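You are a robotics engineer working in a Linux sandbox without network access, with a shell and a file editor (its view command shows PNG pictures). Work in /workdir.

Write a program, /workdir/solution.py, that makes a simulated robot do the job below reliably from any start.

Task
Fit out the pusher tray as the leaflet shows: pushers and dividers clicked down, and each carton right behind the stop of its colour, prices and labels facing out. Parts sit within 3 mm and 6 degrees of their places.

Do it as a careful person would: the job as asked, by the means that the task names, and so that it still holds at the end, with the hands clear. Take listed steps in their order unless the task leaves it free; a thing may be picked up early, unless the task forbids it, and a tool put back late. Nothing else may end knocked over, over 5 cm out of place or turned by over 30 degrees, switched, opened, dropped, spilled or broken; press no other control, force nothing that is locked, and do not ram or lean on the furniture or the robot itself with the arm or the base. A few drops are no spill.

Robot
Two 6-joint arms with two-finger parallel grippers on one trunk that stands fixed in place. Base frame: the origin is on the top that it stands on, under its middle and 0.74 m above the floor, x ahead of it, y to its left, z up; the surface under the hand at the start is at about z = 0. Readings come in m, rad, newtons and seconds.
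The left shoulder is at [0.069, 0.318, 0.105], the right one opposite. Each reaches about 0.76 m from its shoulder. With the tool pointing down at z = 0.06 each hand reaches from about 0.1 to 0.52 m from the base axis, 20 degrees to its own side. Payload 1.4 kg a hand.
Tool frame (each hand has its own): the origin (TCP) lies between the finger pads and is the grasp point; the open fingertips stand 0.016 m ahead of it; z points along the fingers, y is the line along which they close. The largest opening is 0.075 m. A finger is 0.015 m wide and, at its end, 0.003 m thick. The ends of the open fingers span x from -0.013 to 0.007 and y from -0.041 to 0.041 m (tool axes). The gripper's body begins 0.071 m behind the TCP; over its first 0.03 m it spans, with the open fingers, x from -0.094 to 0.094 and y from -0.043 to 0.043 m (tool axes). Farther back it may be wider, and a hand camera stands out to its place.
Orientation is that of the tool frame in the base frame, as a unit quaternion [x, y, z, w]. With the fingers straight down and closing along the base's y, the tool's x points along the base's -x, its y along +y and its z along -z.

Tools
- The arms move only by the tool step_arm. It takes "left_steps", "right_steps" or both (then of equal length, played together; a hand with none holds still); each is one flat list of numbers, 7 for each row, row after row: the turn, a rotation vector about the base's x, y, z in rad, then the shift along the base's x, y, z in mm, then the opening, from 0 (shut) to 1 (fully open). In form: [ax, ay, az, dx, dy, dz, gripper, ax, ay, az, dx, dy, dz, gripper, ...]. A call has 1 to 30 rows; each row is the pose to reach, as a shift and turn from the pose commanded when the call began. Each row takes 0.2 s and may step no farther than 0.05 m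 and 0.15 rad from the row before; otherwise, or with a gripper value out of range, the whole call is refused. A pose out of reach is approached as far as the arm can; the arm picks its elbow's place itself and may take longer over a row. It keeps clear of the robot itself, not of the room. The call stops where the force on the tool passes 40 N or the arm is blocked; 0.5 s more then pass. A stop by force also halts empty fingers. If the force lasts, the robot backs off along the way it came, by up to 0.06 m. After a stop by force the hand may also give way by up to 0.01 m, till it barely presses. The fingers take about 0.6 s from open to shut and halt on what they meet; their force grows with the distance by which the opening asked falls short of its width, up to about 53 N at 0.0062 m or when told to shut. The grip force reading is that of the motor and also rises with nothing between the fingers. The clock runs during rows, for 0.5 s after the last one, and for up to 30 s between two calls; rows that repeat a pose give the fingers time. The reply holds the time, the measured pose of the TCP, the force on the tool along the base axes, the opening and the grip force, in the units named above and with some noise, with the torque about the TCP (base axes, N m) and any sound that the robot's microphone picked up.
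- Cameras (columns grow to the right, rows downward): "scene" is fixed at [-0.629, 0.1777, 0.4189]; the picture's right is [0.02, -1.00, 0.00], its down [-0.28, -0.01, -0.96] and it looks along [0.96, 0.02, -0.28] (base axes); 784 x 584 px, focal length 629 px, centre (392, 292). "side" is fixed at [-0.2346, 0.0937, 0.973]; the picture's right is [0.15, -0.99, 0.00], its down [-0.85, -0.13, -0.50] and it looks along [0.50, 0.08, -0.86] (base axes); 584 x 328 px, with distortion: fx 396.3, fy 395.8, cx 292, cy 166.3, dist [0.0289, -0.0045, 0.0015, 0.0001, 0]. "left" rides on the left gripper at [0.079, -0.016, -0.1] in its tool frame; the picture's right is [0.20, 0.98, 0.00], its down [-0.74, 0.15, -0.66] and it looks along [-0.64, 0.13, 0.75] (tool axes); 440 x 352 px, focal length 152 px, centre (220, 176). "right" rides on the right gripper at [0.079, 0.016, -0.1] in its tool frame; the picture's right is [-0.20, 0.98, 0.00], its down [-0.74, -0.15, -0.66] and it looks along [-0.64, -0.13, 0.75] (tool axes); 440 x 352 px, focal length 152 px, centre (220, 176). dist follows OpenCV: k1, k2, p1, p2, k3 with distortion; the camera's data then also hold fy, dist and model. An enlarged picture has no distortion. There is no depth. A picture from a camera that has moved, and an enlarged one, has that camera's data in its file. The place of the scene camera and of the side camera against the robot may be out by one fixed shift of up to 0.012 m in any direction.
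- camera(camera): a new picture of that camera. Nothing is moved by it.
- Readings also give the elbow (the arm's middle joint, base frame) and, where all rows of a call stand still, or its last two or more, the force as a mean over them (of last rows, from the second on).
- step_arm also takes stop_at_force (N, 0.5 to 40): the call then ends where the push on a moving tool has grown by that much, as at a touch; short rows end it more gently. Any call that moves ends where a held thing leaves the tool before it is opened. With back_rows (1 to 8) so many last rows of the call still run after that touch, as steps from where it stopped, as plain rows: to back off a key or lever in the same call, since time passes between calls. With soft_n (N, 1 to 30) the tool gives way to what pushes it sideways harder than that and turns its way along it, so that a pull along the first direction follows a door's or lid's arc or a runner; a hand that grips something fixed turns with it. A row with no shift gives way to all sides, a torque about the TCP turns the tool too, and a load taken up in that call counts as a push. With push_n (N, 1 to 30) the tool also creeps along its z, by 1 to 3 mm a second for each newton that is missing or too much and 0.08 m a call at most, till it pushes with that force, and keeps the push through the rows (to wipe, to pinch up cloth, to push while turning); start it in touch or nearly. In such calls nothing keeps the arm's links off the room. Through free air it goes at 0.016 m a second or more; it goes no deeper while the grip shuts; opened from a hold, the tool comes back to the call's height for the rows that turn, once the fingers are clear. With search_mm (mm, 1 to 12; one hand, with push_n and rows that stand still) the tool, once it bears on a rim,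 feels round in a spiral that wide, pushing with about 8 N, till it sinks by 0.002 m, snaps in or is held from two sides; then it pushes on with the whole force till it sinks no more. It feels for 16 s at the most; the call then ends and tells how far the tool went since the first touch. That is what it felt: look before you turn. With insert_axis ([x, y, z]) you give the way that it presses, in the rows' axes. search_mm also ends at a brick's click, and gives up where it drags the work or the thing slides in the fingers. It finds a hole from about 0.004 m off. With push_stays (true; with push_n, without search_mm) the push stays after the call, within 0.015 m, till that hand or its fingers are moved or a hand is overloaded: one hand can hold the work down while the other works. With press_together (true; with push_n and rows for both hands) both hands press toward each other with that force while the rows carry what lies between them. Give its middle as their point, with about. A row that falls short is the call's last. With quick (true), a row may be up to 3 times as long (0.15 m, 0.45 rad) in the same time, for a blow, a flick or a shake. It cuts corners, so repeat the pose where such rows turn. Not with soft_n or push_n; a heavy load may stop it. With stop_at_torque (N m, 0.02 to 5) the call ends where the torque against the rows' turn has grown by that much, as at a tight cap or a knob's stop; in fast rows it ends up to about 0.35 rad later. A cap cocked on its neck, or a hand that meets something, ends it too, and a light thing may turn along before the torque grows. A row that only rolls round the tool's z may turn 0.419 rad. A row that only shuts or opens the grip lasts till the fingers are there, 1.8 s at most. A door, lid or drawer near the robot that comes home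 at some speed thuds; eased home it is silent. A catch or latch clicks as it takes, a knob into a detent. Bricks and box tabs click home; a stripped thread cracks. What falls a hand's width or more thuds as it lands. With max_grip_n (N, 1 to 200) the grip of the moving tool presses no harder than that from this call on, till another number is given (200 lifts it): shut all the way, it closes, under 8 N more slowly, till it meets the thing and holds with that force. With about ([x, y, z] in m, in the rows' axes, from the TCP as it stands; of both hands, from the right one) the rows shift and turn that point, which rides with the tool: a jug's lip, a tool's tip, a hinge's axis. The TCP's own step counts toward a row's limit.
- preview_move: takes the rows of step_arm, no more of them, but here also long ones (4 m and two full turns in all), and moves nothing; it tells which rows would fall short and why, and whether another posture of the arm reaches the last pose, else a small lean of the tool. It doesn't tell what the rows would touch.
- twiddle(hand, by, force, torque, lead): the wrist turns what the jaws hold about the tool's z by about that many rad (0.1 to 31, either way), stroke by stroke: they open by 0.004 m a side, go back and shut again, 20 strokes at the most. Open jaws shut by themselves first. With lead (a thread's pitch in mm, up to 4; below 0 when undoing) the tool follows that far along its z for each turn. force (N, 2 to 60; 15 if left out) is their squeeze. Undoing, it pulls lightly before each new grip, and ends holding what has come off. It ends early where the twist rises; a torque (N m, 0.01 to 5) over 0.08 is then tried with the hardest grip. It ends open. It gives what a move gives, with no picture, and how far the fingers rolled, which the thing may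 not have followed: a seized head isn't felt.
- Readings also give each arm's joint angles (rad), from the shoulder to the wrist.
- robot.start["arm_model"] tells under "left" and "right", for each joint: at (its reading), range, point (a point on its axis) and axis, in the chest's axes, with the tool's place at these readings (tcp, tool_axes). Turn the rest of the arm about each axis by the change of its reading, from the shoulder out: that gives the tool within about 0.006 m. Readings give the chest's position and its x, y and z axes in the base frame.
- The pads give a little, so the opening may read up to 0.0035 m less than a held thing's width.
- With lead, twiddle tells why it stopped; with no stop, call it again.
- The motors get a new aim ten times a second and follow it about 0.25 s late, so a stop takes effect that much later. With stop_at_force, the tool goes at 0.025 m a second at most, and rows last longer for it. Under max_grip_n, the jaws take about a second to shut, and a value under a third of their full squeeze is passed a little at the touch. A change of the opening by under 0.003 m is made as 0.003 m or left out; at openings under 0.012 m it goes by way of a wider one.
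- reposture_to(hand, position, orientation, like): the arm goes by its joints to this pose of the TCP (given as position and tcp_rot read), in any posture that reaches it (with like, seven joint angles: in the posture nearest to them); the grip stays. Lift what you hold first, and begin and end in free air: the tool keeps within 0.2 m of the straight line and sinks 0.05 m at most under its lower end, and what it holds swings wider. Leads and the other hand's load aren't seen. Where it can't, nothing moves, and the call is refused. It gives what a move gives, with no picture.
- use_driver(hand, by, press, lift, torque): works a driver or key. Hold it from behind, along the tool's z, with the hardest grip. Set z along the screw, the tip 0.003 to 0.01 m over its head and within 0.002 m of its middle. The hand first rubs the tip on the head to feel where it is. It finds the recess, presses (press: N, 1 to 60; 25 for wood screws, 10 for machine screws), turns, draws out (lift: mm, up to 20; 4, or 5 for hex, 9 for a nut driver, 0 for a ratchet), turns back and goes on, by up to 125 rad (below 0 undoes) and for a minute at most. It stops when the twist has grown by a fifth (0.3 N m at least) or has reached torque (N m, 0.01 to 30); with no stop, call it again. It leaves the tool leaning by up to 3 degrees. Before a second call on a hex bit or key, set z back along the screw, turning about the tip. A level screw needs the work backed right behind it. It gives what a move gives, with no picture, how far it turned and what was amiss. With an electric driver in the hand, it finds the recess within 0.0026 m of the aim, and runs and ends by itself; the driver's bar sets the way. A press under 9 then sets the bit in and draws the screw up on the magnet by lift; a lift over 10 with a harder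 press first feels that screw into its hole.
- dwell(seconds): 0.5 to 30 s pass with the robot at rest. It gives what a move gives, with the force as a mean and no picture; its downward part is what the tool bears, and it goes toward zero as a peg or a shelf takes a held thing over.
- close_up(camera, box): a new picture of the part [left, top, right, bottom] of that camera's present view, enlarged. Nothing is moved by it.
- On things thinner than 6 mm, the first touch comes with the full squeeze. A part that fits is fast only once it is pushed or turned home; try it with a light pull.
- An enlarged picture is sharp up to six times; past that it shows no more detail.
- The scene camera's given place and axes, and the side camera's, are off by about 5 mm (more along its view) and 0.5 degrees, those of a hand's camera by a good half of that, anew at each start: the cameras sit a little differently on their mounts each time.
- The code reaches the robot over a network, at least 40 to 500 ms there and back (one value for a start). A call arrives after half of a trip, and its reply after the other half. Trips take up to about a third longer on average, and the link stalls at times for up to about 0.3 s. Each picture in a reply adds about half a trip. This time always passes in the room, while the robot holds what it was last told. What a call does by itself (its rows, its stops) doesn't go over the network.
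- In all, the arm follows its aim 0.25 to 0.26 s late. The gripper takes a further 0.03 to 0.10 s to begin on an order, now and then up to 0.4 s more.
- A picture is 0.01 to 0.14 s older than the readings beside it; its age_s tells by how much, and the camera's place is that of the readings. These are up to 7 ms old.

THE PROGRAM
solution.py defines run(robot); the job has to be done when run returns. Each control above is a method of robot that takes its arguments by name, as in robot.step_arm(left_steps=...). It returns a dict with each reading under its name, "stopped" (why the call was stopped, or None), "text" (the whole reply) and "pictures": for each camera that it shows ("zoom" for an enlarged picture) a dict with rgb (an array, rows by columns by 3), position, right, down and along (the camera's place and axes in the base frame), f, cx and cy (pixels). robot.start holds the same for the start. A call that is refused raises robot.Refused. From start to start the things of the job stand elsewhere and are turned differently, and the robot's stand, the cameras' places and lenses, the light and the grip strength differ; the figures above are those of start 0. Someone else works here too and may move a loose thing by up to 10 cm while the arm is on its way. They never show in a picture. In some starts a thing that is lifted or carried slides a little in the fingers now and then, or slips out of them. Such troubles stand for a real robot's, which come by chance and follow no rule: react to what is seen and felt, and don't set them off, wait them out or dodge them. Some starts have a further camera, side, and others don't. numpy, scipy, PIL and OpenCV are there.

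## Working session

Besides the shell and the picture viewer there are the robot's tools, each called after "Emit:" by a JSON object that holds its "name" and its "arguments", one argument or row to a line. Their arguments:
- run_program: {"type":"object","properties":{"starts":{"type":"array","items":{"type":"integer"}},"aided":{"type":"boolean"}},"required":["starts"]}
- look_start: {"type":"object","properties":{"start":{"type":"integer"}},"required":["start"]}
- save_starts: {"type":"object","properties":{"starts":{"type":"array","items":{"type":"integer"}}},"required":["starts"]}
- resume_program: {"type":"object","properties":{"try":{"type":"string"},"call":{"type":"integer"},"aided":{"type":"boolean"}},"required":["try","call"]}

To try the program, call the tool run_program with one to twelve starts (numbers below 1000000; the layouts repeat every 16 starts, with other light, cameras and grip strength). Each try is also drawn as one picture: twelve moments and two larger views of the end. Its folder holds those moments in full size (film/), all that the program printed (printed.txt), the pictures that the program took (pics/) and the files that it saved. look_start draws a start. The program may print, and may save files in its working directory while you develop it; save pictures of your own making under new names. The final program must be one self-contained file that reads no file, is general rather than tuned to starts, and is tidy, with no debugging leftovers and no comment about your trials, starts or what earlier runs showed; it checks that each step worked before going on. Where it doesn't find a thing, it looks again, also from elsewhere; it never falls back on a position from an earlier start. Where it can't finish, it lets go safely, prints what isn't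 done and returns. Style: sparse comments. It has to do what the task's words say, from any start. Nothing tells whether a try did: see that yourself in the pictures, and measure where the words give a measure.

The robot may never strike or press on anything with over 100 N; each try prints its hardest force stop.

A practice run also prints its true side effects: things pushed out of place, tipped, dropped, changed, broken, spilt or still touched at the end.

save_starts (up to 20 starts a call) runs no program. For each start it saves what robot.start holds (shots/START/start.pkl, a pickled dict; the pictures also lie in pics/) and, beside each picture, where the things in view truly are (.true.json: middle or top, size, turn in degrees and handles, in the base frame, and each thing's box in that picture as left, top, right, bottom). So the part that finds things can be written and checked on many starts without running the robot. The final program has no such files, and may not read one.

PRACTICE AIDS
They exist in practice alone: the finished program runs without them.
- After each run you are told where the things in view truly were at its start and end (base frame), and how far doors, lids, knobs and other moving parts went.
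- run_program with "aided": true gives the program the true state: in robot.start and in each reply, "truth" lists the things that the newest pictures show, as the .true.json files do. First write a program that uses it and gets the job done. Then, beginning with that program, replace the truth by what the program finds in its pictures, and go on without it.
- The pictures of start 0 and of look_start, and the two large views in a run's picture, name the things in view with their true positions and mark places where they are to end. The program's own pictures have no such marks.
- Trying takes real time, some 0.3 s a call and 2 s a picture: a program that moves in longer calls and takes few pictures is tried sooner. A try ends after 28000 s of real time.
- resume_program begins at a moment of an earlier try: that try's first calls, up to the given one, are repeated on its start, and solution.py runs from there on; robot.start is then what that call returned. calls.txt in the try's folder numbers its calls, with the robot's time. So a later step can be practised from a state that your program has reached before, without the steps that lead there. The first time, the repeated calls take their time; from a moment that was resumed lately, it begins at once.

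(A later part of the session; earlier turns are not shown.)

```bash
cd /workdir; ls runs/034_start1022/pics | tail -24; ls runs/034_start1022/film; cat runs/034_start1022/pics/$(ls runs/034_start1022/pics | grep json | tail -2 | head -1); cat dev/rep.py; cat src/50_world.py src/40_space.py
```

```text
965_right.json
965_right.png
966_zoom.json
966_zoom.png
968_left.json
968_left.png
969_zoom.json
969_zoom.png
970_right.json
970_right.png
971_zoom.json
971_zoom.png
976_left.json
976_left.png
977_zoom.json
977_zoom.png
978_right.json
978_right.png
979_zoom.json
979_zoom.png
983_right.json
983_right.png
984_zoom.json
984_zoom.png
00_0s.png
01_59s.png
02_112s.png
03_212s.png
04_372s.png
05_584s.png
06_853s.png
07_1062s.png
08_1312s.png
09_1708s.png
10_2108s.png
11_2506s.png
{"position": [0.2508, 0.1647, 0.2368], "right": [-0.1392, -0.9768, -0.163], "down": [-0.8917, 0.0521, 0.4497], "along": [-0.4308, 0.2079, -0.8781], "f": 152.2, "cx": 220.0, "cy": 176.0, "age_s": 0.048}exec(open('/workdir/dev/ck.py').read())
import json
from PIL import Image
def picmap(run):
    d=f'/workdir/runs/{run}'
    calls=[int(l.split()[0]) for l in open(d+'/calls.txt') if l.split()[-1] in('camera','close_up')]
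    files=sorted((f for f in os.listdir(d+'/pics') if f.endswith('png')),key=lambda f:int(f.split('_')[0]))
    files=files[len(files)-len(calls):]
    return {c:d+'/pics/'+f for c,f in zip(calls,files)}
def picdata(f):
    j=json.load(open(f[:-3]+'json')); j['rgb']=np.array(Image.open(f).convert('RGB')); return j
def shots_of(job,run,a,b,gap=None):
    M=picmap(run); rec=np.loadtxt(f'/workdir/runs/{run}/rec.txt'); out=[]
    for c,f in M.items():
        if a<=c<=b:
            if 'zoom' in f:
                if out: out[-1].pictures.append(Picture(picdata(f),out[-1].wide.table))
            else:
                for arm in job.arms:
                    r=rec[(rec[:,0]<c)&(rec[:,1]==(arm.side=='left'))]
                    if len(r): arm.q=r[-1,8:14]
                    if gap: arm.gap=gap
                arm=job.arms['right' in f]; s=Shot(arm,job.other(arm),picdata(f)); s.call=c; out.append(s)
    return out
# ---------------------------------------------------------------- the table and what stands on it

CRUISE = 0.13
CANOPY = Shape([box(-170, 170, -150, 140, 0, 350)])


class Thing:
    """A thing of the job: not found, resting at a spot, held by an arm or fitted into the tray."""

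    def __init__(self, kind):
        self.kind, self.shape, self.name = kind, kind.shape, kind.name
        self.spot = self.arm = self.grasp = self.grip = self.seat = self.last = self.home = None
        self.failures, self.presses_due, self.clicked, self.given_up = [], [], False, False
        self.match, self.doubts = 0.0, 0

    @property
    def T(self):
        if self.arm:
            return self.arm.tool() @ self.grip
        if self.seat:
            return self.spot.T @ self.seat.at
        return self.spot and self.spot.T

    @property
    def flat(self):
        return place(self.T, self.shape.corners)[:, 2].max() < 0.016

    def take(self, arm, grasp, grip):
        self.leave(None)
        self.arm, self.grasp, self.grip, arm.load = arm, grasp, grip, self
        self.match, self.doubts = 0.0, 0

    def regrip(self, T):
        """Notes where the held thing is in the tool's frame."""
        self.grip, self.grasp = T, Grasp(inv(T), self.grasp.width, self.grasp.squeeze, 0.0)

    def leave(self, spot, seat=None):
        if self.T is not None:
            self.last = self.T
        if self.arm:
            self.arm.load = None
        self.arm, self.spot, self.seat, self.given_up = None, spot, seat, False


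class World:
    """What is known of the things, and how the arms get about among them."""

    def __init__(self, robot):
        self.robot = robot
        self.arms = [Arm(robot, side) for side in ('left', 'right')]
        kinds = [TRAY_KIND, LEAFLET_KIND, HOLDER_KIND, *CARTON_KINDS.values(), *STOP_KINDS.values()]
        self.things = [Thing(kind) for kind in kinds + 3 * [PUSHER_KIND] + 4 * [DIVIDER_KIND]]
        self.tray, self.leaflet, self.holder = self.things[:3]
        self.bounds, self.floor, self.table = [], 0.1, None

    def other(self, arm):
        return self.arms[arm is self.arms[0]]

    def scene(self, *but):
        return [(t.T, t.shape) for t in self.things if t.T is not None and t not in but]

    def fixtures(self, but=None):
        return self.bounds + MAST + [(frame(arm.foot), ARM_FOOT) for arm in self.arms if arm is not but]

    def space(self, arm, but=None, parked=False):
        """What the arm has to keep clear of, with the other arm as it stands or parked."""
        other, load = self.other(arm), arm.load is not but and arm.load
        body = other.body(self.rest_posture(other), OPEN) if parked else other.body(other.q, other.gap)
        return Space(arm, self.scene(but, arm.load, self.leaflet) + self.fixtures(arm) + body,
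                     load and (load.grip, load.shape), self.floor)

    def free_spots(self, thing, count):
        """Upright poses, well clear of all else, on the part of the table that is known to be there."""
        low, high = self.table.min_bound, self.table.max_bound
        X = np.array([flat(*p) for p in np.random.default_rng(0).uniform((*low, 0), (*high, 2 * PI), (20 * count, 3))])
        corners = carried(X, thing.shape.corners)[..., :2]
        X = X[(corners @ self.table.equations[:, :2].T + self.table.equations[:, 2]).max((1, 2)) < 0]
        return X[room([(X, thing.shape)], self.scene(thing) + self.fixtures()) >= AMPLE][:count]

    def rest_posture(self, arm):
        side = np.sign(arm.foot[1])
        Q = np.array([(side * a, -0.62 - back, 1.95 + back, 1.42, PI / 2, 0)
                      for back in (0, 0.25, 0.45) for a in (1.0, 0.5, 1.6, 2.2, 0)] + [(side * 2.5, 0, 1.5, 1.35, PI / 2, 0)])
        body = arm.body(Q, OPEN) + ([(arm.tool(Q) @ arm.load.grip, arm.load.shape)] if arm.load else [])
        over_tray = room(body, [(self.tray.T, CANOPY)] if self.tray.spot else [])
        return Q[(np.minimum(room(body, self.bounds + MAST), 0.025) + 0.1 * over_tray).argmax()]

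    def travel(self, arm, q, opening=None):
        space, gap = self.space(arm), max(arm.gap, opening or 0)
        high = min(CRUISE, *space.height(np.array([arm.aim, q]))) - 0.024
        for floor, search in itertools.product((high, 0), (Route.direct, Route.roundabout)):
            space.floor = max(floor, self.floor)
            waypoints = search(Route(space, arm.aim, q, gap))
            if waypoints:
                return arm.move(waypoints + [q], opening)
        raise NoWay(f'no free way for the {arm.side} arm')

    def ladder(self, arm, T, gap):
        """Postures straight up from a tool pose, to above all that stands on the table if the arm gets there."""
        poses = shifted(T, np.arange(0, 0.17, 0.016)[:, None] * UP)
        Q, space = arm.leaning(poses, poses[:, :3, 3]), self.space(arm)
        fine = arm.slack(Q) > -0.4
        Q[1:] = Q[1:].clip(np.maximum(arm.low, (-9, -9, BEND + 0.3, -9, -9, -9)) + 0.025, arm.high - 0.025)
        clear = space.clearance(Q, gap, True)
        fine &= clear > np.minimum(0.012, np.maximum.accumulate(clear) - 3 * MM)
        fine[1:] &= space.height(Q[:-1]) < CRUISE
        fine[0] = True
        return list(Q[np.logical_and.accumulate(fine)])

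    def descend(self, arm, T, opening=None):
        self.park(self.other(arm))
        rungs = self.ladder(arm, T, opening or arm.gap)
        self.travel(arm, rungs[-1], opening)
        if len(rungs) > 1:
            arm.move(rungs[-2::-1] + rungs[:1])

    def ascend(self, arm):
        rungs = self.ladder(arm, arm.tool(arm.aim), arm.gap)
        if len(rungs) > 1:
            arm.move(rungs[1:])

    def park(self, arm):
        q = self.rest_posture(arm)
        if np.abs(arm.aim - q).max() > 0.1:
            self.ascend(arm)
            self.travel(arm, q)


# ---------------------------------------------------------------- keeping clear

AMPLE = 0.03


def room(movers, obstacles, stride=1, ample=AMPLE):
    """The least room between moving shapes [(poses, shape)] and fixed ones [(pose, shape)], for each pose."""
    least = np.full(len(movers[0][0]), ample)
    if not obstacles:
        return least
    if len(least) > 400:
        return np.concatenate([room([(poses[k:k + 400], shape) for poses, shape in movers], obstacles, stride, ample)
                               for k in range(0, len(least), 400)])
    middles = np.array([place(T, shape.middle) for T, shape in obstacles])
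    radii = np.array([shape.radius for _, shape in obstacles])
    for poses, shape in movers:
        P = carried(poses, shape.middle[None])[:, 0]
        near = cdist(middles, P) < radii[:, None] + shape.radius + ample
        for k in np.flatnonzero(near.any(1)):
            back, other = inv(obstacles[k][0]), obstacles[k][1]
            i = np.flatnonzero(near[k])
            i = i[other.distance(place(back, P[i])) < shape.radius + least[i]]
            if len(i):
                M = (back @ poses[i])[:, :3].swapaxes(0, 1).astype(np.float32)
                X = M[..., :3] @ shape.points[::stride].T + M[..., 3:]
                d = (np.abs(X - other.middle[:, None, None]) - other.half[:, None, None]).max(0)
                close = d < least[i, None]
                d[close] = other.distance(X[:, close].T)
                least[i] = np.minimum(least[i], d.min(1))
    return least


def lowest(movers):
    return np.min([carried(poses, shape.corners)[..., 2].min(-1) for poses, shape in movers], axis=0)


class Space:
    """What one arm has to keep clear of; its load is (pose in the tool's frame, shape)."""

    def __init__(self, arm, obstacles, load=None, floor=0.0):
        self.arm, self.obstacles, self.load, self.floor = arm, obstacles, load, floor

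    def hand(self, body):
        return body[:4] + ([(body[2][0] @ self.load[0], self.load[1])] if self.load else [])

    def height(self, Q):
        return lowest(self.hand(self.arm.body(Q, self.arm.gap)))

    def clearance(self, Q, gap, grazing=False):
        """The room in each posture; grazing lets the fingers and the load touch the table."""
        body = self.arm.body(Q, gap)
        hand, links = self.hand(body), body[4:]
        back = inv(links[0][0])
        own = np.minimum(room(hand, [(frame(self.arm.foot), ARM_FOOT)]),
                         room([(back @ T, shape) for T, shape in hand], [(np.eye(4), LINKS[0])]))
        return np.min([room(hand, self.obstacles), room(links, self.obstacles) - 5 * MM, own - 7 * MM,
                       lowest(hand[2:4] if grazing else hand) - self.floor, 2 * (outreach(Q) - 0.025)], axis=0)


class Route:
    """A search for a free way between two postures. Near them it may be as tight as they are themselves."""

    WEIGHTS = np.array([1.5, 1, 1, 0.8, 0.7, 0.4])
    rng = np.random.default_rng(1)

    def __init__(self, space, start, goal, gap):
        self.space, self.arm, self.gap, self.ends = space, space.arm, gap, np.array([start, goal])
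        self.least = space.clearance(self.ends, gap)

    def line(self, a, b):
        return np.linspace(a, b, int(np.abs(a - b) @ self.WEIGHTS / 0.06) + 4)

    def clear(self, Q, margin):
        ease = self.least[:, None] - 2 * MM + 0.03 * np.abs(Q - self.ends[:, None]).sum(2)
        return self.space.clearance(Q, self.gap) >= np.minimum(margin, ease.min(0))

    def passable(self, a, b, margin):
        Q = self.line(a, b)
        return all(self.clear(Q[k::4], margin).all() for k in (2, 0, 1, 3))

    def direct(self):
        """Waypoints that stay near the straight way, or None."""
        nodes, passes, tightest = self.ends, {}, np.clip(self.least.min() - MM, 0.004, 0.008)
        for margin, count in ((0.022, 0), (0.022, 40), (0.018, 80), (0.012, 120), (tightest, 0)):
            t = self.rng.uniform(-0.4, 1.4, (4 * count, 1)).clip(0, 1)
            Q = nodes[0] + t * (nodes[1] - nodes[0]) + self.rng.normal(size=(len(t), 6)) * self.rng.uniform(0.03, 0.5, t.shape)
            Q[:, 1] -= self.rng.uniform(0, 0.6, len(Q))
            Q = Q[self.arm.slack(Q) > 0.05][:count]
            if len(Q):
                nodes = np.vstack([nodes, Q[self.space.clearance(Q, self.gap) > margin]])
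            cost = cdist(nodes * self.WEIGHTS, nodes * self.WEIGHTS) + 0.2
            for _ in range(60):
                path = shortest(cost, 0, 1)
                if not path:
                    break
                for i, j in zip(path, path[1:]):
                    if (i, j, margin) not in passes:
                        passes[i, j, margin] = passes[j, i, margin] = self.passable(nodes[i], nodes[j], margin)
                    if not passes[i, j, margin]:
                        cost[i, j] = cost[j, i] = 0
                        break
                else:
                    return list(nodes[path[1:]])
        return None

    def grow(self, tree, target, margin):
        """Extends the nearest of a tree's paths toward a posture, as far as the way is free."""
        path = min(tree, key=lambda path: np.abs(path[-1] - target) @ self.WEIGHTS)
        Q = self.line(path[-1], target)
        n = next((k for k in range(1, len(Q), 6) if not self.clear(Q[k:k + 6], margin).all()), len(Q))
        if n > 1:
            tree.append(path + [Q[n - 1]])
        return tree[-1] if n > 1 else path

    def target(self, tree):
        """A posture to grow a tree toward: near one of its tips, or anywhere between the headings of the ends."""
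        low, high = self.arm.low + 0.05, self.arm.high - 0.05
        while True:
            q = self.rng.uniform(low, high)
            q[0] = self.rng.uniform(self.ends[:, 0].min() - 0.6, self.ends[:, 0].max() + 0.6)
            if self.rng.random() < 0.6:
                q = tree[self.rng.integers(len(tree))][-1] + self.rng.normal(size=6) * self.rng.uniform(0.1, 0.5)
            q = q.clip(low, high)
            if self.arm.slack(q) > 0.04 and self.arm.tool(q)[2, 3] < 0.45:
                return q

    def roundabout(self):
        """Waypoints found by growing a tree from each end until they meet, or None."""
        trees = [[[q]] for q in self.ends]
        for k, margin in enumerate(np.repeat((0.016, 0.012, 0.009), 400)):
            one = self.grow(trees[k % 2], self.target(trees[k % 2]), margin)
            two = self.grow(trees[1 - k % 2], one[-1], margin)
            if np.allclose(one[-1], two[-1]):
                path = (one + two[-2::-1])[::-1 if k % 2 else 1]
                for i in range(len(path)):
                    ahead = [j for j in range(i + 2, len(path)) if self.passable(path[i], path[j], margin)]
                    del path[i + 1:max(ahead, default=0)]
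                return path[1:]
        return None


def shortest(cost, start, goal):
    before = dijkstra(cost, indices=start, return_predecessors=True)[1]
    path = [goal]
    while before[path[0]] >= 0:
        path.insert(0, before[path[0]])
    return path if path[0] == start else None
```

```bash
cd /workdir; cat src/52_survey.py; cat src/12_parts.py
```

```text
# ---------------------------------------------------------------- finding the things

def nearby(T, step, heights=(0,)):
    return [shift(x, y, z) @ T for x, y in itertools.product((0, -step, step), repeat=2) for z in heights]


@lru_cache
def assembly(seats):
    """The tray as one shape with the parts of these seats."""
    return Shape(TRAY.solids + [Solid(place(seat.at, s.corners) / MM, s.bevel / MM, s.rgb)
                                for seat in seats for s in seat.kind.shape.solids])


def best_fit(views, shape, starts, prior, reach):
    """The best of several fits in the first view, refined in all; prior gives the belief for each start."""
    T = max((Fit(views[:1], shape, S, prior(S), np.geomspace(reach, 1, 5), 9) for S in starts), key=lambda fit: fit.score).T
    return Fit(views, shape, T, prior(T), (2.5, 2, 1.5, 1, 0.7))


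class Survey(World):
    """Finds the things and keeps track of them with the hand cameras."""

    def __init__(self, robot):
        super().__init__(robot)
        self.lookouts = {arm: lookouts(arm) for arm in self.arms}
        self.sightings = []

    def shoot(self, arm):
        return Shot(arm, self.other(arm), self.robot.camera(camera=arm.side)['pictures'][arm.side])

    def outlook(self, space, P, need, earlier=(), normal=None, shunned=()):
        """The free posture, unlike the earlier ones, that best shows the points; and how well it shows each.

        With a normal, the points are on a face that is to be seen squarely. What is shunned gets a wide berth."""
        arm, Q = space.arm, self.lookouts[space.arm]
        C = arm.camera(Q)
        worth = sharpness(C, P) * (1 if normal is None else (unit(C[:, None, :3, 3] - P) @ normal) ** 2)
        bias = np.exp(-0.06 * np.abs(Q - arm.q) @ (2, 1, 1, 1, 1, 0.5))
        for q in earlier:
            bias *= 1 - np.exp(-np.sum((C - arm.camera(q))[:, :3, 3] ** 2, 1) / 0.16 ** 2 - np.sum((Q - q) ** 2, 1) / 1.6 ** 2)
        gain, best = bias * (worth @ need), (0, None, None)
        for i in np.argsort(-gain)[:200]:
            if (gain[i] > 1.1 * best[0] and space.clearance(Q[i, None], arm.gap)[0] > 0.022
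                    and room(arm.body(Q[i, None], OPEN), shunned, ample=0.05)[0] > 0.045):
                to = P - C[i, :3, 3]
                depth = cast(space.obstacles + arm.body(Q[i], arm.gap), C[i, :3, 3], unit(to))[0]
                shown = worth[i] * (depth > np.linalg.norm(to, axis=1) - 0.025)
                if bias[i] * (shown @ need) > best[0]:
                    best = bias[i] * (shown @ need), Q[i], shown
        return best[1:]

    def tour(self, arm, P, most, enough=0.0, earlier=()):
        """Yields shots of the points from several sides, until they have been seen well enough."""
        self.park(self.other(arm))
        self.ascend(arm)
        need, earlier = np.ones(len(P)), list(earlier)
        for _ in range(most):
            q, shown = self.outlook(self.space(arm), P, need / need.mean(), earlier)
            if q is None or need.mean() < enough:
                return
            earlier.append(q)
            try:
                self.travel(arm, q, None if arm.load else OPEN)
            except NoWay:
                continue
            need *= 1 - 0.6 * shown
            yield self.shoot(arm)

    def scan(self, P, most):
        """Shots of a part of the table, each arm taking the points nearer to it."""
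        far, shots = cdist(P, [arm.foot for arm in self.arms]), []
        for k in (1, 0):
            mine = (far.argmin(1) == k) & (far.min(1) > 0.1)
            for shot in self.tour(self.arms[k], P[mine], most, 0.1) if mine.sum() > 2 else ():
                for u in (0.25, 0.75):
                    shot.enlarge(shot.wide.size * (u, 0.25), shot.wide.size / 2)
                shots.append(shot)
        return shots

    def inspect(self, P, count, earlier=()):
        """Close shots of one thing."""
        shots = []
        for arm in sorted(self.arms, key=lambda arm: np.linalg.norm(arm.foot - P.mean(0)) + bool(arm.load)):
            for shot in self.tour(arm, P, count - len(shots), earlier=[s.q for s in earlier if s.arm is arm]):
                shot.enlarge_on(P)
                shots.append(shot)
            if len(shots) == count:
                break
        return shots

    def rise(self):
        for arm in self.arms:
            T = arm.tool()
            lifted = arm.joints(frame((*T[:2, 3], max(T[2, 3], 0.165)), T[:3, :3]))
            lifted[3] = min(lifted[3], 1.5)
            arm.move([lifted, np.array([arm.q[0], -0.62, 1.95, 1.42, PI / 2, 0])])

    def lock_on(self, shot, T, spread):
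        """Fits the tray in a shot whose camera may be turned by that much."""
        C, grid = shot.C, np.arange(-3, 4) * 2 * DEG
        starts = [C @ turn(a, b) @ inv(C) @ T for a in grid for b in grid if np.hypot(a, b) < spread + DEG]
        return best_fit(shot.views([]), TRAY, starts, lambda S: belief(S, 0.02, 0.01, 0.05, 0.05), 7)

    def tray_in(self, shot):
        area = np.mgrid[-0.1:0.7:0.05, -0.5:0.7:0.05].reshape(2, -1).T
        guesses = Evidence([shot], [], area).guesses(TRAY_KIND, 6)
        fits = [Fit(shot.views([])[:1], TRAY, S, belief(S, 0.03, 0.02, 0.08, 0.1), (16, 11, 8, 5, 3, 2, 1), 10)
                for T in guesses for S in (T @ turn(z=k * PI / 2) for k in range(4))]
        fits = [self.lock_on(shot, fit.T, 2 * DEG) for fit in sorted(fits, key=lambda fit: -fit.score)[:4]]
        return [fit for fit in fits if fit.seen > 70]

    def find_tray(self):
        fits = []
        for arm, heading in itertools.product(self.arms, (0, -0.8, -0.4, 0.6, -1.3)):
            self.travel(arm, np.array([heading * np.sign(arm.foot[1]), -0.3, 1.75, 1.43, PI / 2, 0]))
            fits += self.tray_in(self.shoot(arm))
            best = max(fits, key=lambda fit: fit.score, default=None)
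            log('tray?', arm.side, heading, best and (round(best.score, 2), round(best.seen), best.T[:3, 3] * 1e3))  #D
            if best and best.score > (0.6 if heading == 0 else 0.5):
                self.tray.spot = Spot(TRAY_KIND.settled(best.T))
                return arm
        raise Trouble('the tray was not found')

    def calibrate(self, arm):
        good, P = 0, place(self.tray.T, [(x, y, 0.022) for x in (-0.1, 0, 0.1) for y in (-0.09, 0.085)])
        for shot in self.tour(arm, P, 14):
            shot.enlarge_on(place(self.tray.T, TRAY.corners * 1.1))
            fit = self.lock_on(shot, self.tray.T, (6, 6, 4, 2, 2, 2)[good] * DEG)
            log('tray', arm.side, round(fit.score, 2), round(fit.seen), offset(self.tray.T, fit.T) * U)  #D
            if fit.score > 0.4 and fit.seen > 100:
                good += 1
                self.sightings.append(Sighting(shot, self.tray.spot, fit))
                adjust(self.arms, self.sightings)
                self.bounds = [(self.tray.T, WALL), (self.tray.T, LEAFLET_ZONE)]
            if good == 6:
                return
        if good < 3:
            raise Trouble(f'the {arm.side} camera does not make out the tray')

    def fixed(self):
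        return [t for t in self.things if t.clicked]

    def tray_moved(self, T):
        spot = Spot(TRAY_KIND.settled(T))
        for thing in self.things:
            if thing.seat or thing is self.tray:
                thing.spot = spot

    def tray_seen(self, shot, order=1):
        """The tray as fitted to a shot, beginning with its first or its last picture."""
        T, fixed = self.tray.T, self.fixed()
        views, shape = shot.views(self.scene(self.tray, *fixed))[::order], assembly(tuple(t.seat for t in fixed))
        fit = best_fit(views, shape, nearby(T, 3 * MM), lambda S: belief(S, 0.004, 0.003, 0.01, 0.01), 3.5)
        if fit.score < 0.5:
            starts = [S @ turn(z=a * DEG) for S in nearby(T, 8 * MM) for a in (-3, 0, 3)]
            wider = best_fit(views, shape, starts, lambda S: belief(S, 0.008, 0.003, 0.01, 0.04), 6)
            fit = wider if wider.score > fit.score else fit
        log('   tray', shot.arm.side, '%.2f' % fit.score, round(fit.seen), offset(T, fit.T) * U)  #D
        keep('tray', shot, fit)  #D
        return fit

    def tray_fit(self, shot):
        """Where the tray is for the hand that took the shot. If it isn't there, it is searched for."""
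        T, fit = self.tray.T, self.tray_seen(shot)
        if fit.score < 0.36:
            self.seek_tray(Kind('tray', assembly(tuple(t.seat for t in self.fixed())), ['dark', 'grey'], rests=UPRIGHT))
            raise Trouble('the tray was not where it had been')
        if np.linalg.norm((fit.T - T)[:2, 3]) > 4 * MM or abs(yaw_of(inv(T) @ fit.T)) > 0.9 * DEG:
            self.tray_moved(fit.T)
        self.sightings.append(Sighting(shot, self.tray.spot, fit))
        return fit.T

    def aligned(self, shots, T):
        """Those of the shots that show the tray well, with their cameras shifted so that it is at T."""
        fits = [self.tray_seen(shot, -1) for shot in shots]
        for shot, fit in zip(shots, fits):
            shot.correction = T @ inv(fit.T) @ shot.correction
        return [shot for shot, fit in zip(shots, fits) if fit.score > 0.45]

    def seek_tray(self, kind):
        P = self.area()
        P = P[np.linalg.norm(P - self.tray.T[:3, 3], axis=1) < 0.2]
        shots, others = self.scan(self.unhidden(P), 3), self.scene(self.tray, *(t for t in self.things if t.seat))
        guesses = Evidence(shots, others + self.bounds[:1], P).guesses(kind, 8, yaw_of(self.tray.T) + np.arange(-42, 43, 3) * DEG)
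        best = max((Match(kind, T, shots, others) for T in [self.tray.T] + guesses), key=lambda match: match.score)
        log('   tray again', '%.2f' % best.score, offset(self.tray.T, best.T) * U)  #D
        if best.score > 0.4:
            self.tray_moved(best.T)

    def adopt(self, thing, match):
        self.sightings = [s for s in self.sightings if s.spot is not thing.spot]
        thing.leave(Spot(match.T))
        self.sightings += [Sighting(shot, thing.spot, fit) for shot, fit in match.fits.items()
                           if fit.score > 0.4 and thing is not self.leaflet]

    def vacant(self, thing, T):
        P = place(T, thing.shape.points)
        return all((t.shape.distance(place(inv(t.T), P)) < (3 * MM if t.kind is thing.kind else -2 * MM)).mean() < 0.3
                   for t in self.things if t.T is not None and t is not thing)

    def best_match(self, thing, evidence, shots, count):
        kind, fallen = thing.kind, thing.last is not None

        def guesses():
            if kind in STOP_KINDS.values() and self.holder.spot:
                pockets = np.array([self.holder.T @ shift(x, 0, 0.012) for x in POCKETS])
                yield pockets[evidence.support(evidence.field(kind), kind, pockets).argmax()]
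            if kind is LEAFLET_KIND:
                yield from evidence.guesses(kind, 10, yaw_of(self.tray.T) + np.arange(-14, 15, 2) * DEG)
            else:
                yield from evidence.guesses(kind, count)
            if fallen:
                yield from evidence.askew(kind, count // 2)

        def consider(T):
            match = Match(kind, T, shots, self.scene(), 14 if kind is LEAFLET_KIND else 8)
            if self.vacant(thing, match.T):
                matches.append(match)
                matches.sort(key=lambda match: -match.score)
            return match.score > 0.64 and match in matches

        matches = []
        any(map(consider, guesses()))
        doubtful = matches[:4] if fallen else [match for match in matches[:1] if match.T[2, 2] < 0.9]
        for match, F in itertools.product(doubtful, kind.lookalikes):
            consider(kind.settled(match.T @ F))
            if not kind.at_rest(match.T):
                consider(match.T @ F)
        best = matches and matches[0]
        rng = np.random.default_rng(count)
        for k in range(30 if best and fallen and best.score < 0.64 else 1 if best else 0):
            T = best.T @ nudge(rng.normal(size=6) * np.repeat((0.003, 0.003 / kind.shape.radius), 3) * (k > 0))
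            best = max(best, Match(kind, T, shots, self.scene(), 4), key=lambda match: match.score)
        return best

    def missing(self):
        return [t for t in self.things if t.T is None]

    def lost(self):
        """The missing things that are yet to be searched for."""
        return [t for t in self.missing() if t is not self.leaflet and not t.given_up]

    def forget(self, things):
        for thing in things:
            thing.leave(None)

    def find(self, shots, P):
        """Searches the shots for the missing things, round the points. What is doubtful gets a closer look."""
        sought = self.missing()
        for attempt in range(4):
            if not self.missing() or not shots:
                break
            evidence, failed = Evidence(shots, self.scene() + self.bounds[:1], P), set()
            for thing in self.missing():
                fallen = thing.last is not None
                match = thing.kind not in failed and self.best_match(thing, evidence, shots, 12 + 10 * attempt)
                sure = 0.3 if thing is self.leaflet else 0.55
                if match and attempt and 0.2 < match.score < sure:
                    closer = self.inspect(place(match.T, thing.shape.corners), 2)
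                    match = Match(thing.kind, match.T, closer or shots, self.scene())
                    shots, sure = shots + closer, min(sure, 0.45) if attempt > fallen else sure
                log('find', attempt, thing.name, match and ('%.2f' % match.score, round(match.seen), match.T[:3, 3] * 1e3, match.T[2, :3]))  #D
                if match and match.score > sure:
                    self.adopt(thing, match)
                    evidence.explain(match.T, thing.shape)
                else:
                    failed.add(thing.kind)
        adjust(self.arms, self.sightings)
        for thing in sought:
            if thing.spot:
                self.refine(thing, shots)
        adjust(self.arms, self.sightings)
        if self.leaflet.spot:
            self.bounds[1] = self.leaflet.T, LEAFLET_BULK

    def refine(self, thing, shots):
        """Fits a found thing once more, and tells its front from its back."""
        closer, others = [], self.scene(thing)
        for _ in range(4):
            T = Match(thing.kind, thing.T, shots + closer, others, 4).T
            flip, margin = facing(thing.kind, T, shots + closer, others) if thing.kind.marks else (np.eye(4), 9)
            log('refine', thing.name, offset(thing.T, T) * U, round(margin, 1))  #D
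            if margin > 3.5:
                break
            closer += self.inspect(place(T, thing.shape.corners), 2, closer)
        self.adopt(thing, Match(thing.kind, T @ flip, shots + closer, others, 3))

    def area(self):
        """Points over the part of the table that the things may stand on."""
        grid = np.mgrid[-0.46:0.55:0.05, -0.27:0.36:0.05, 0.03:0.04].reshape(3, -1).T
        return place(self.bounds[0][0], grid)

    def unhidden(self, P):
        T, shape = self.bounds[1]
        return P[shape.distance(place(inv(T), P)) > -0.03]

    def survey(self):
        self.rise()
        first = self.find_tray()
        self.bounds = [(self.tray.T, WALL), (self.tray.T, LEAFLET_ZONE)]
        for arm in (first, self.other(first)):
            self.calibrate(arm)
        self.find(self.scan(self.unhidden(self.area()), 12), self.area())
        known = self.scene(self.leaflet) + [(frame(arm.foot), ARM_FOOT) for arm in self.arms]
        self.table = ConvexHull(np.vstack([place(T, shape.corners)[:, :2] for T, shape in known]))
        self.floor = 0.0

    def review(self, shots, things):
        """Forgets those of the things that the shots should show and don't. Tells whether there were any."""
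        gone = []
        for thing in things:
            match = Match(thing.kind, thing.T, shots, self.scene(thing), 6, 2)
            log('   review', thing.name, '%.2f' % match.score, round(match.seen), '%.1f' % (1e3 * thing.kind.distance(thing.T, match.T)))  #D
            if match.seen > 60 and (match.score < 0.25 or match.score > 0.5 and thing.kind.distance(thing.T, match.T) > 0.014):
                gone.append(thing)
        self.forget(gone)
        return bool(gone)

    def loose(self, P=None, reach=0.0):
        """The things that rest outside the tray; all, or those near the points."""
        return [t for t in self.things[2:] if t.spot and not t.seat
                and (P is None or t.shape.distance(place(inv(t.T), P)).min() < reach)]

    def seek(self):
        """Looks for the missing things round where they last were, then farther and farther."""
        for reach in (0.13, 0.26, 2.0):
            lost = self.lost()
            if not lost:
                return
            P = self.area()
            if all(t.last is not None for t in lost):
                P = P[cdist(P[:, :2], [place(t.last, t.shape.middle)[:2] for t in lost]).min(1) < reach]
            shots = self.scan(self.unhidden(P), 3 + len(P) // 25) if len(P) else []
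            if shots:
                self.review(shots, self.loose(P, 0.03))
                self.find(shots, P)
        for thing in self.missing():
            thing.given_up = True


WIDTH = {'red': 44, 'green': 52, 'blue': 60}
LANES = ('red', 'green', 'blue')
FLOOR = 12.3
POCKETS = (-0.078, 0.0, 0.078)


def lane_places():
    """Where the dividers and the middles of the lanes lie across the tray (mm)."""
    walls = np.cumsum([0] + [WIDTH[c] + 8.3 for c in LANES])
    walls -= walls[-1] / 2
    return walls, (walls[1:] + walls[:-1]) / 2


def tray_shape():
    walls, lanes = lane_places()
    notches = sorted([(x, 3.9) for x in walls] + [(x, 13) for x in lanes])
    xs = [-104.5] + [x + s * w / 2 for x, w in notches for s in (-1, 1)] + [104.5]
    solids = [box(-106, 106, -100, 92, 0.5, FLOOR, 2, BLACK), box(-104.5, 104.5, -98, -93.1, FLOOR, 26, 1, RAIL)]
    for x0, x1 in zip(xs[::2], xs[1::2]):
        solids += [box(x0, x1, s * 80.3, s * 88.3, FLOOR, 22, 1, RAIL) for s in (-1, 1)]
    for x0, x1 in zip([-104.5, *(walls[1:] - 3.5)], [*(walls[:-1] + 3.5), 104.5]):
        solids.append(box(x0, x1, -93.1, -88.3, FLOOR, 26, 1, RAIL))
    return Shape(solids)


def pusher_shape():
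    return Shape([box(-14, 14, -79.3, 79.3, 0, 10, 1.5, GREY), box(-6, 6, -87, -79.3, 0, 10, 1.5, GREY),
                  box(-6, 6, 79.3, 87, 0, 10, 1.5, GREY), box(-12.3, 12.3, 56, 76.5, 10, 34, 4, GREY),
                  box(-18.6, 18.6, 35.8, 39.5, 11, 70, 1.2, DARK), box(-8, 8, 39.5, 50, 11, 30, 1.2, DARK)])


def divider_shape():
    arc = [(75 + 12 * np.cos(a), 40 + 12 * np.sin(a)) for a in np.linspace(0, PI / 2, 4)] + [(87, 0)]
    plate = Solid([(x, s * y, z) for x in (-1.5, 1.5) for y, z in arc for s in (-1, 1)], 0.5, PALE)
    return Shape([plate, box(-7, 7, -79.3, 79.3, 0, 6, 1, PALE)])


TRAY, PUSHER, DIVIDER = tray_shape(), pusher_shape(), divider_shape()
PADDLE = Shape(PUSHER.solids[4:5])
STOPS = {c: Shape([box(-w / 2, w / 2, -2, 2, 0, 44, 1, PAINT[c])]) for c, w in WIDTH.items()}
CARTONS = {c: Shape([box(-w / 2, w / 2, -15, 15, 0, 96, 0.5, PAINT[c])]) for c, w in WIDTH.items()}


def holder_shape():
    solids = [box(-120, 120, -30, 30, 0, 12, 1.5, WOOD)]
    for (x, w), s in itertools.product(((-78, 25), (0, 30), (78, 25)), (-1, 1)):
        solids += [box(x - w - 4.6, x + w + 4.6, s * 2.6, s * 6.6, 12, 24, 0.5, WOOD),
                   box(x + s * (w + 0.6), x + s * (w + 4.6), -2.6, 2.6, 12, 24, 0.5, WOOD)]
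    return Shape(solids)


def wedge(x0, x1, section, rgb=BLACK):
    return Shape([Solid([(x, y, z) for x in (x0, x1) for y, z in section], 0, rgb)], 0.02)


HOLDER = holder_shape()
LEAFLET = wedge(-210, 210, ((-76, 2), (74, 262), (74, 2)), PAPER)
LEAFLET_BULK = wedge(-222, 222, ((-84, 0), (74, 274), (190, 274), (190, 0)))
LEAFLET_ZONE = wedge(-370, 260, ((155, 0), (310, 275), (450, 275), (450, 0)))
WALL = Shape([box(-1500, 1500, 425, 600, 0, 1500)])
```

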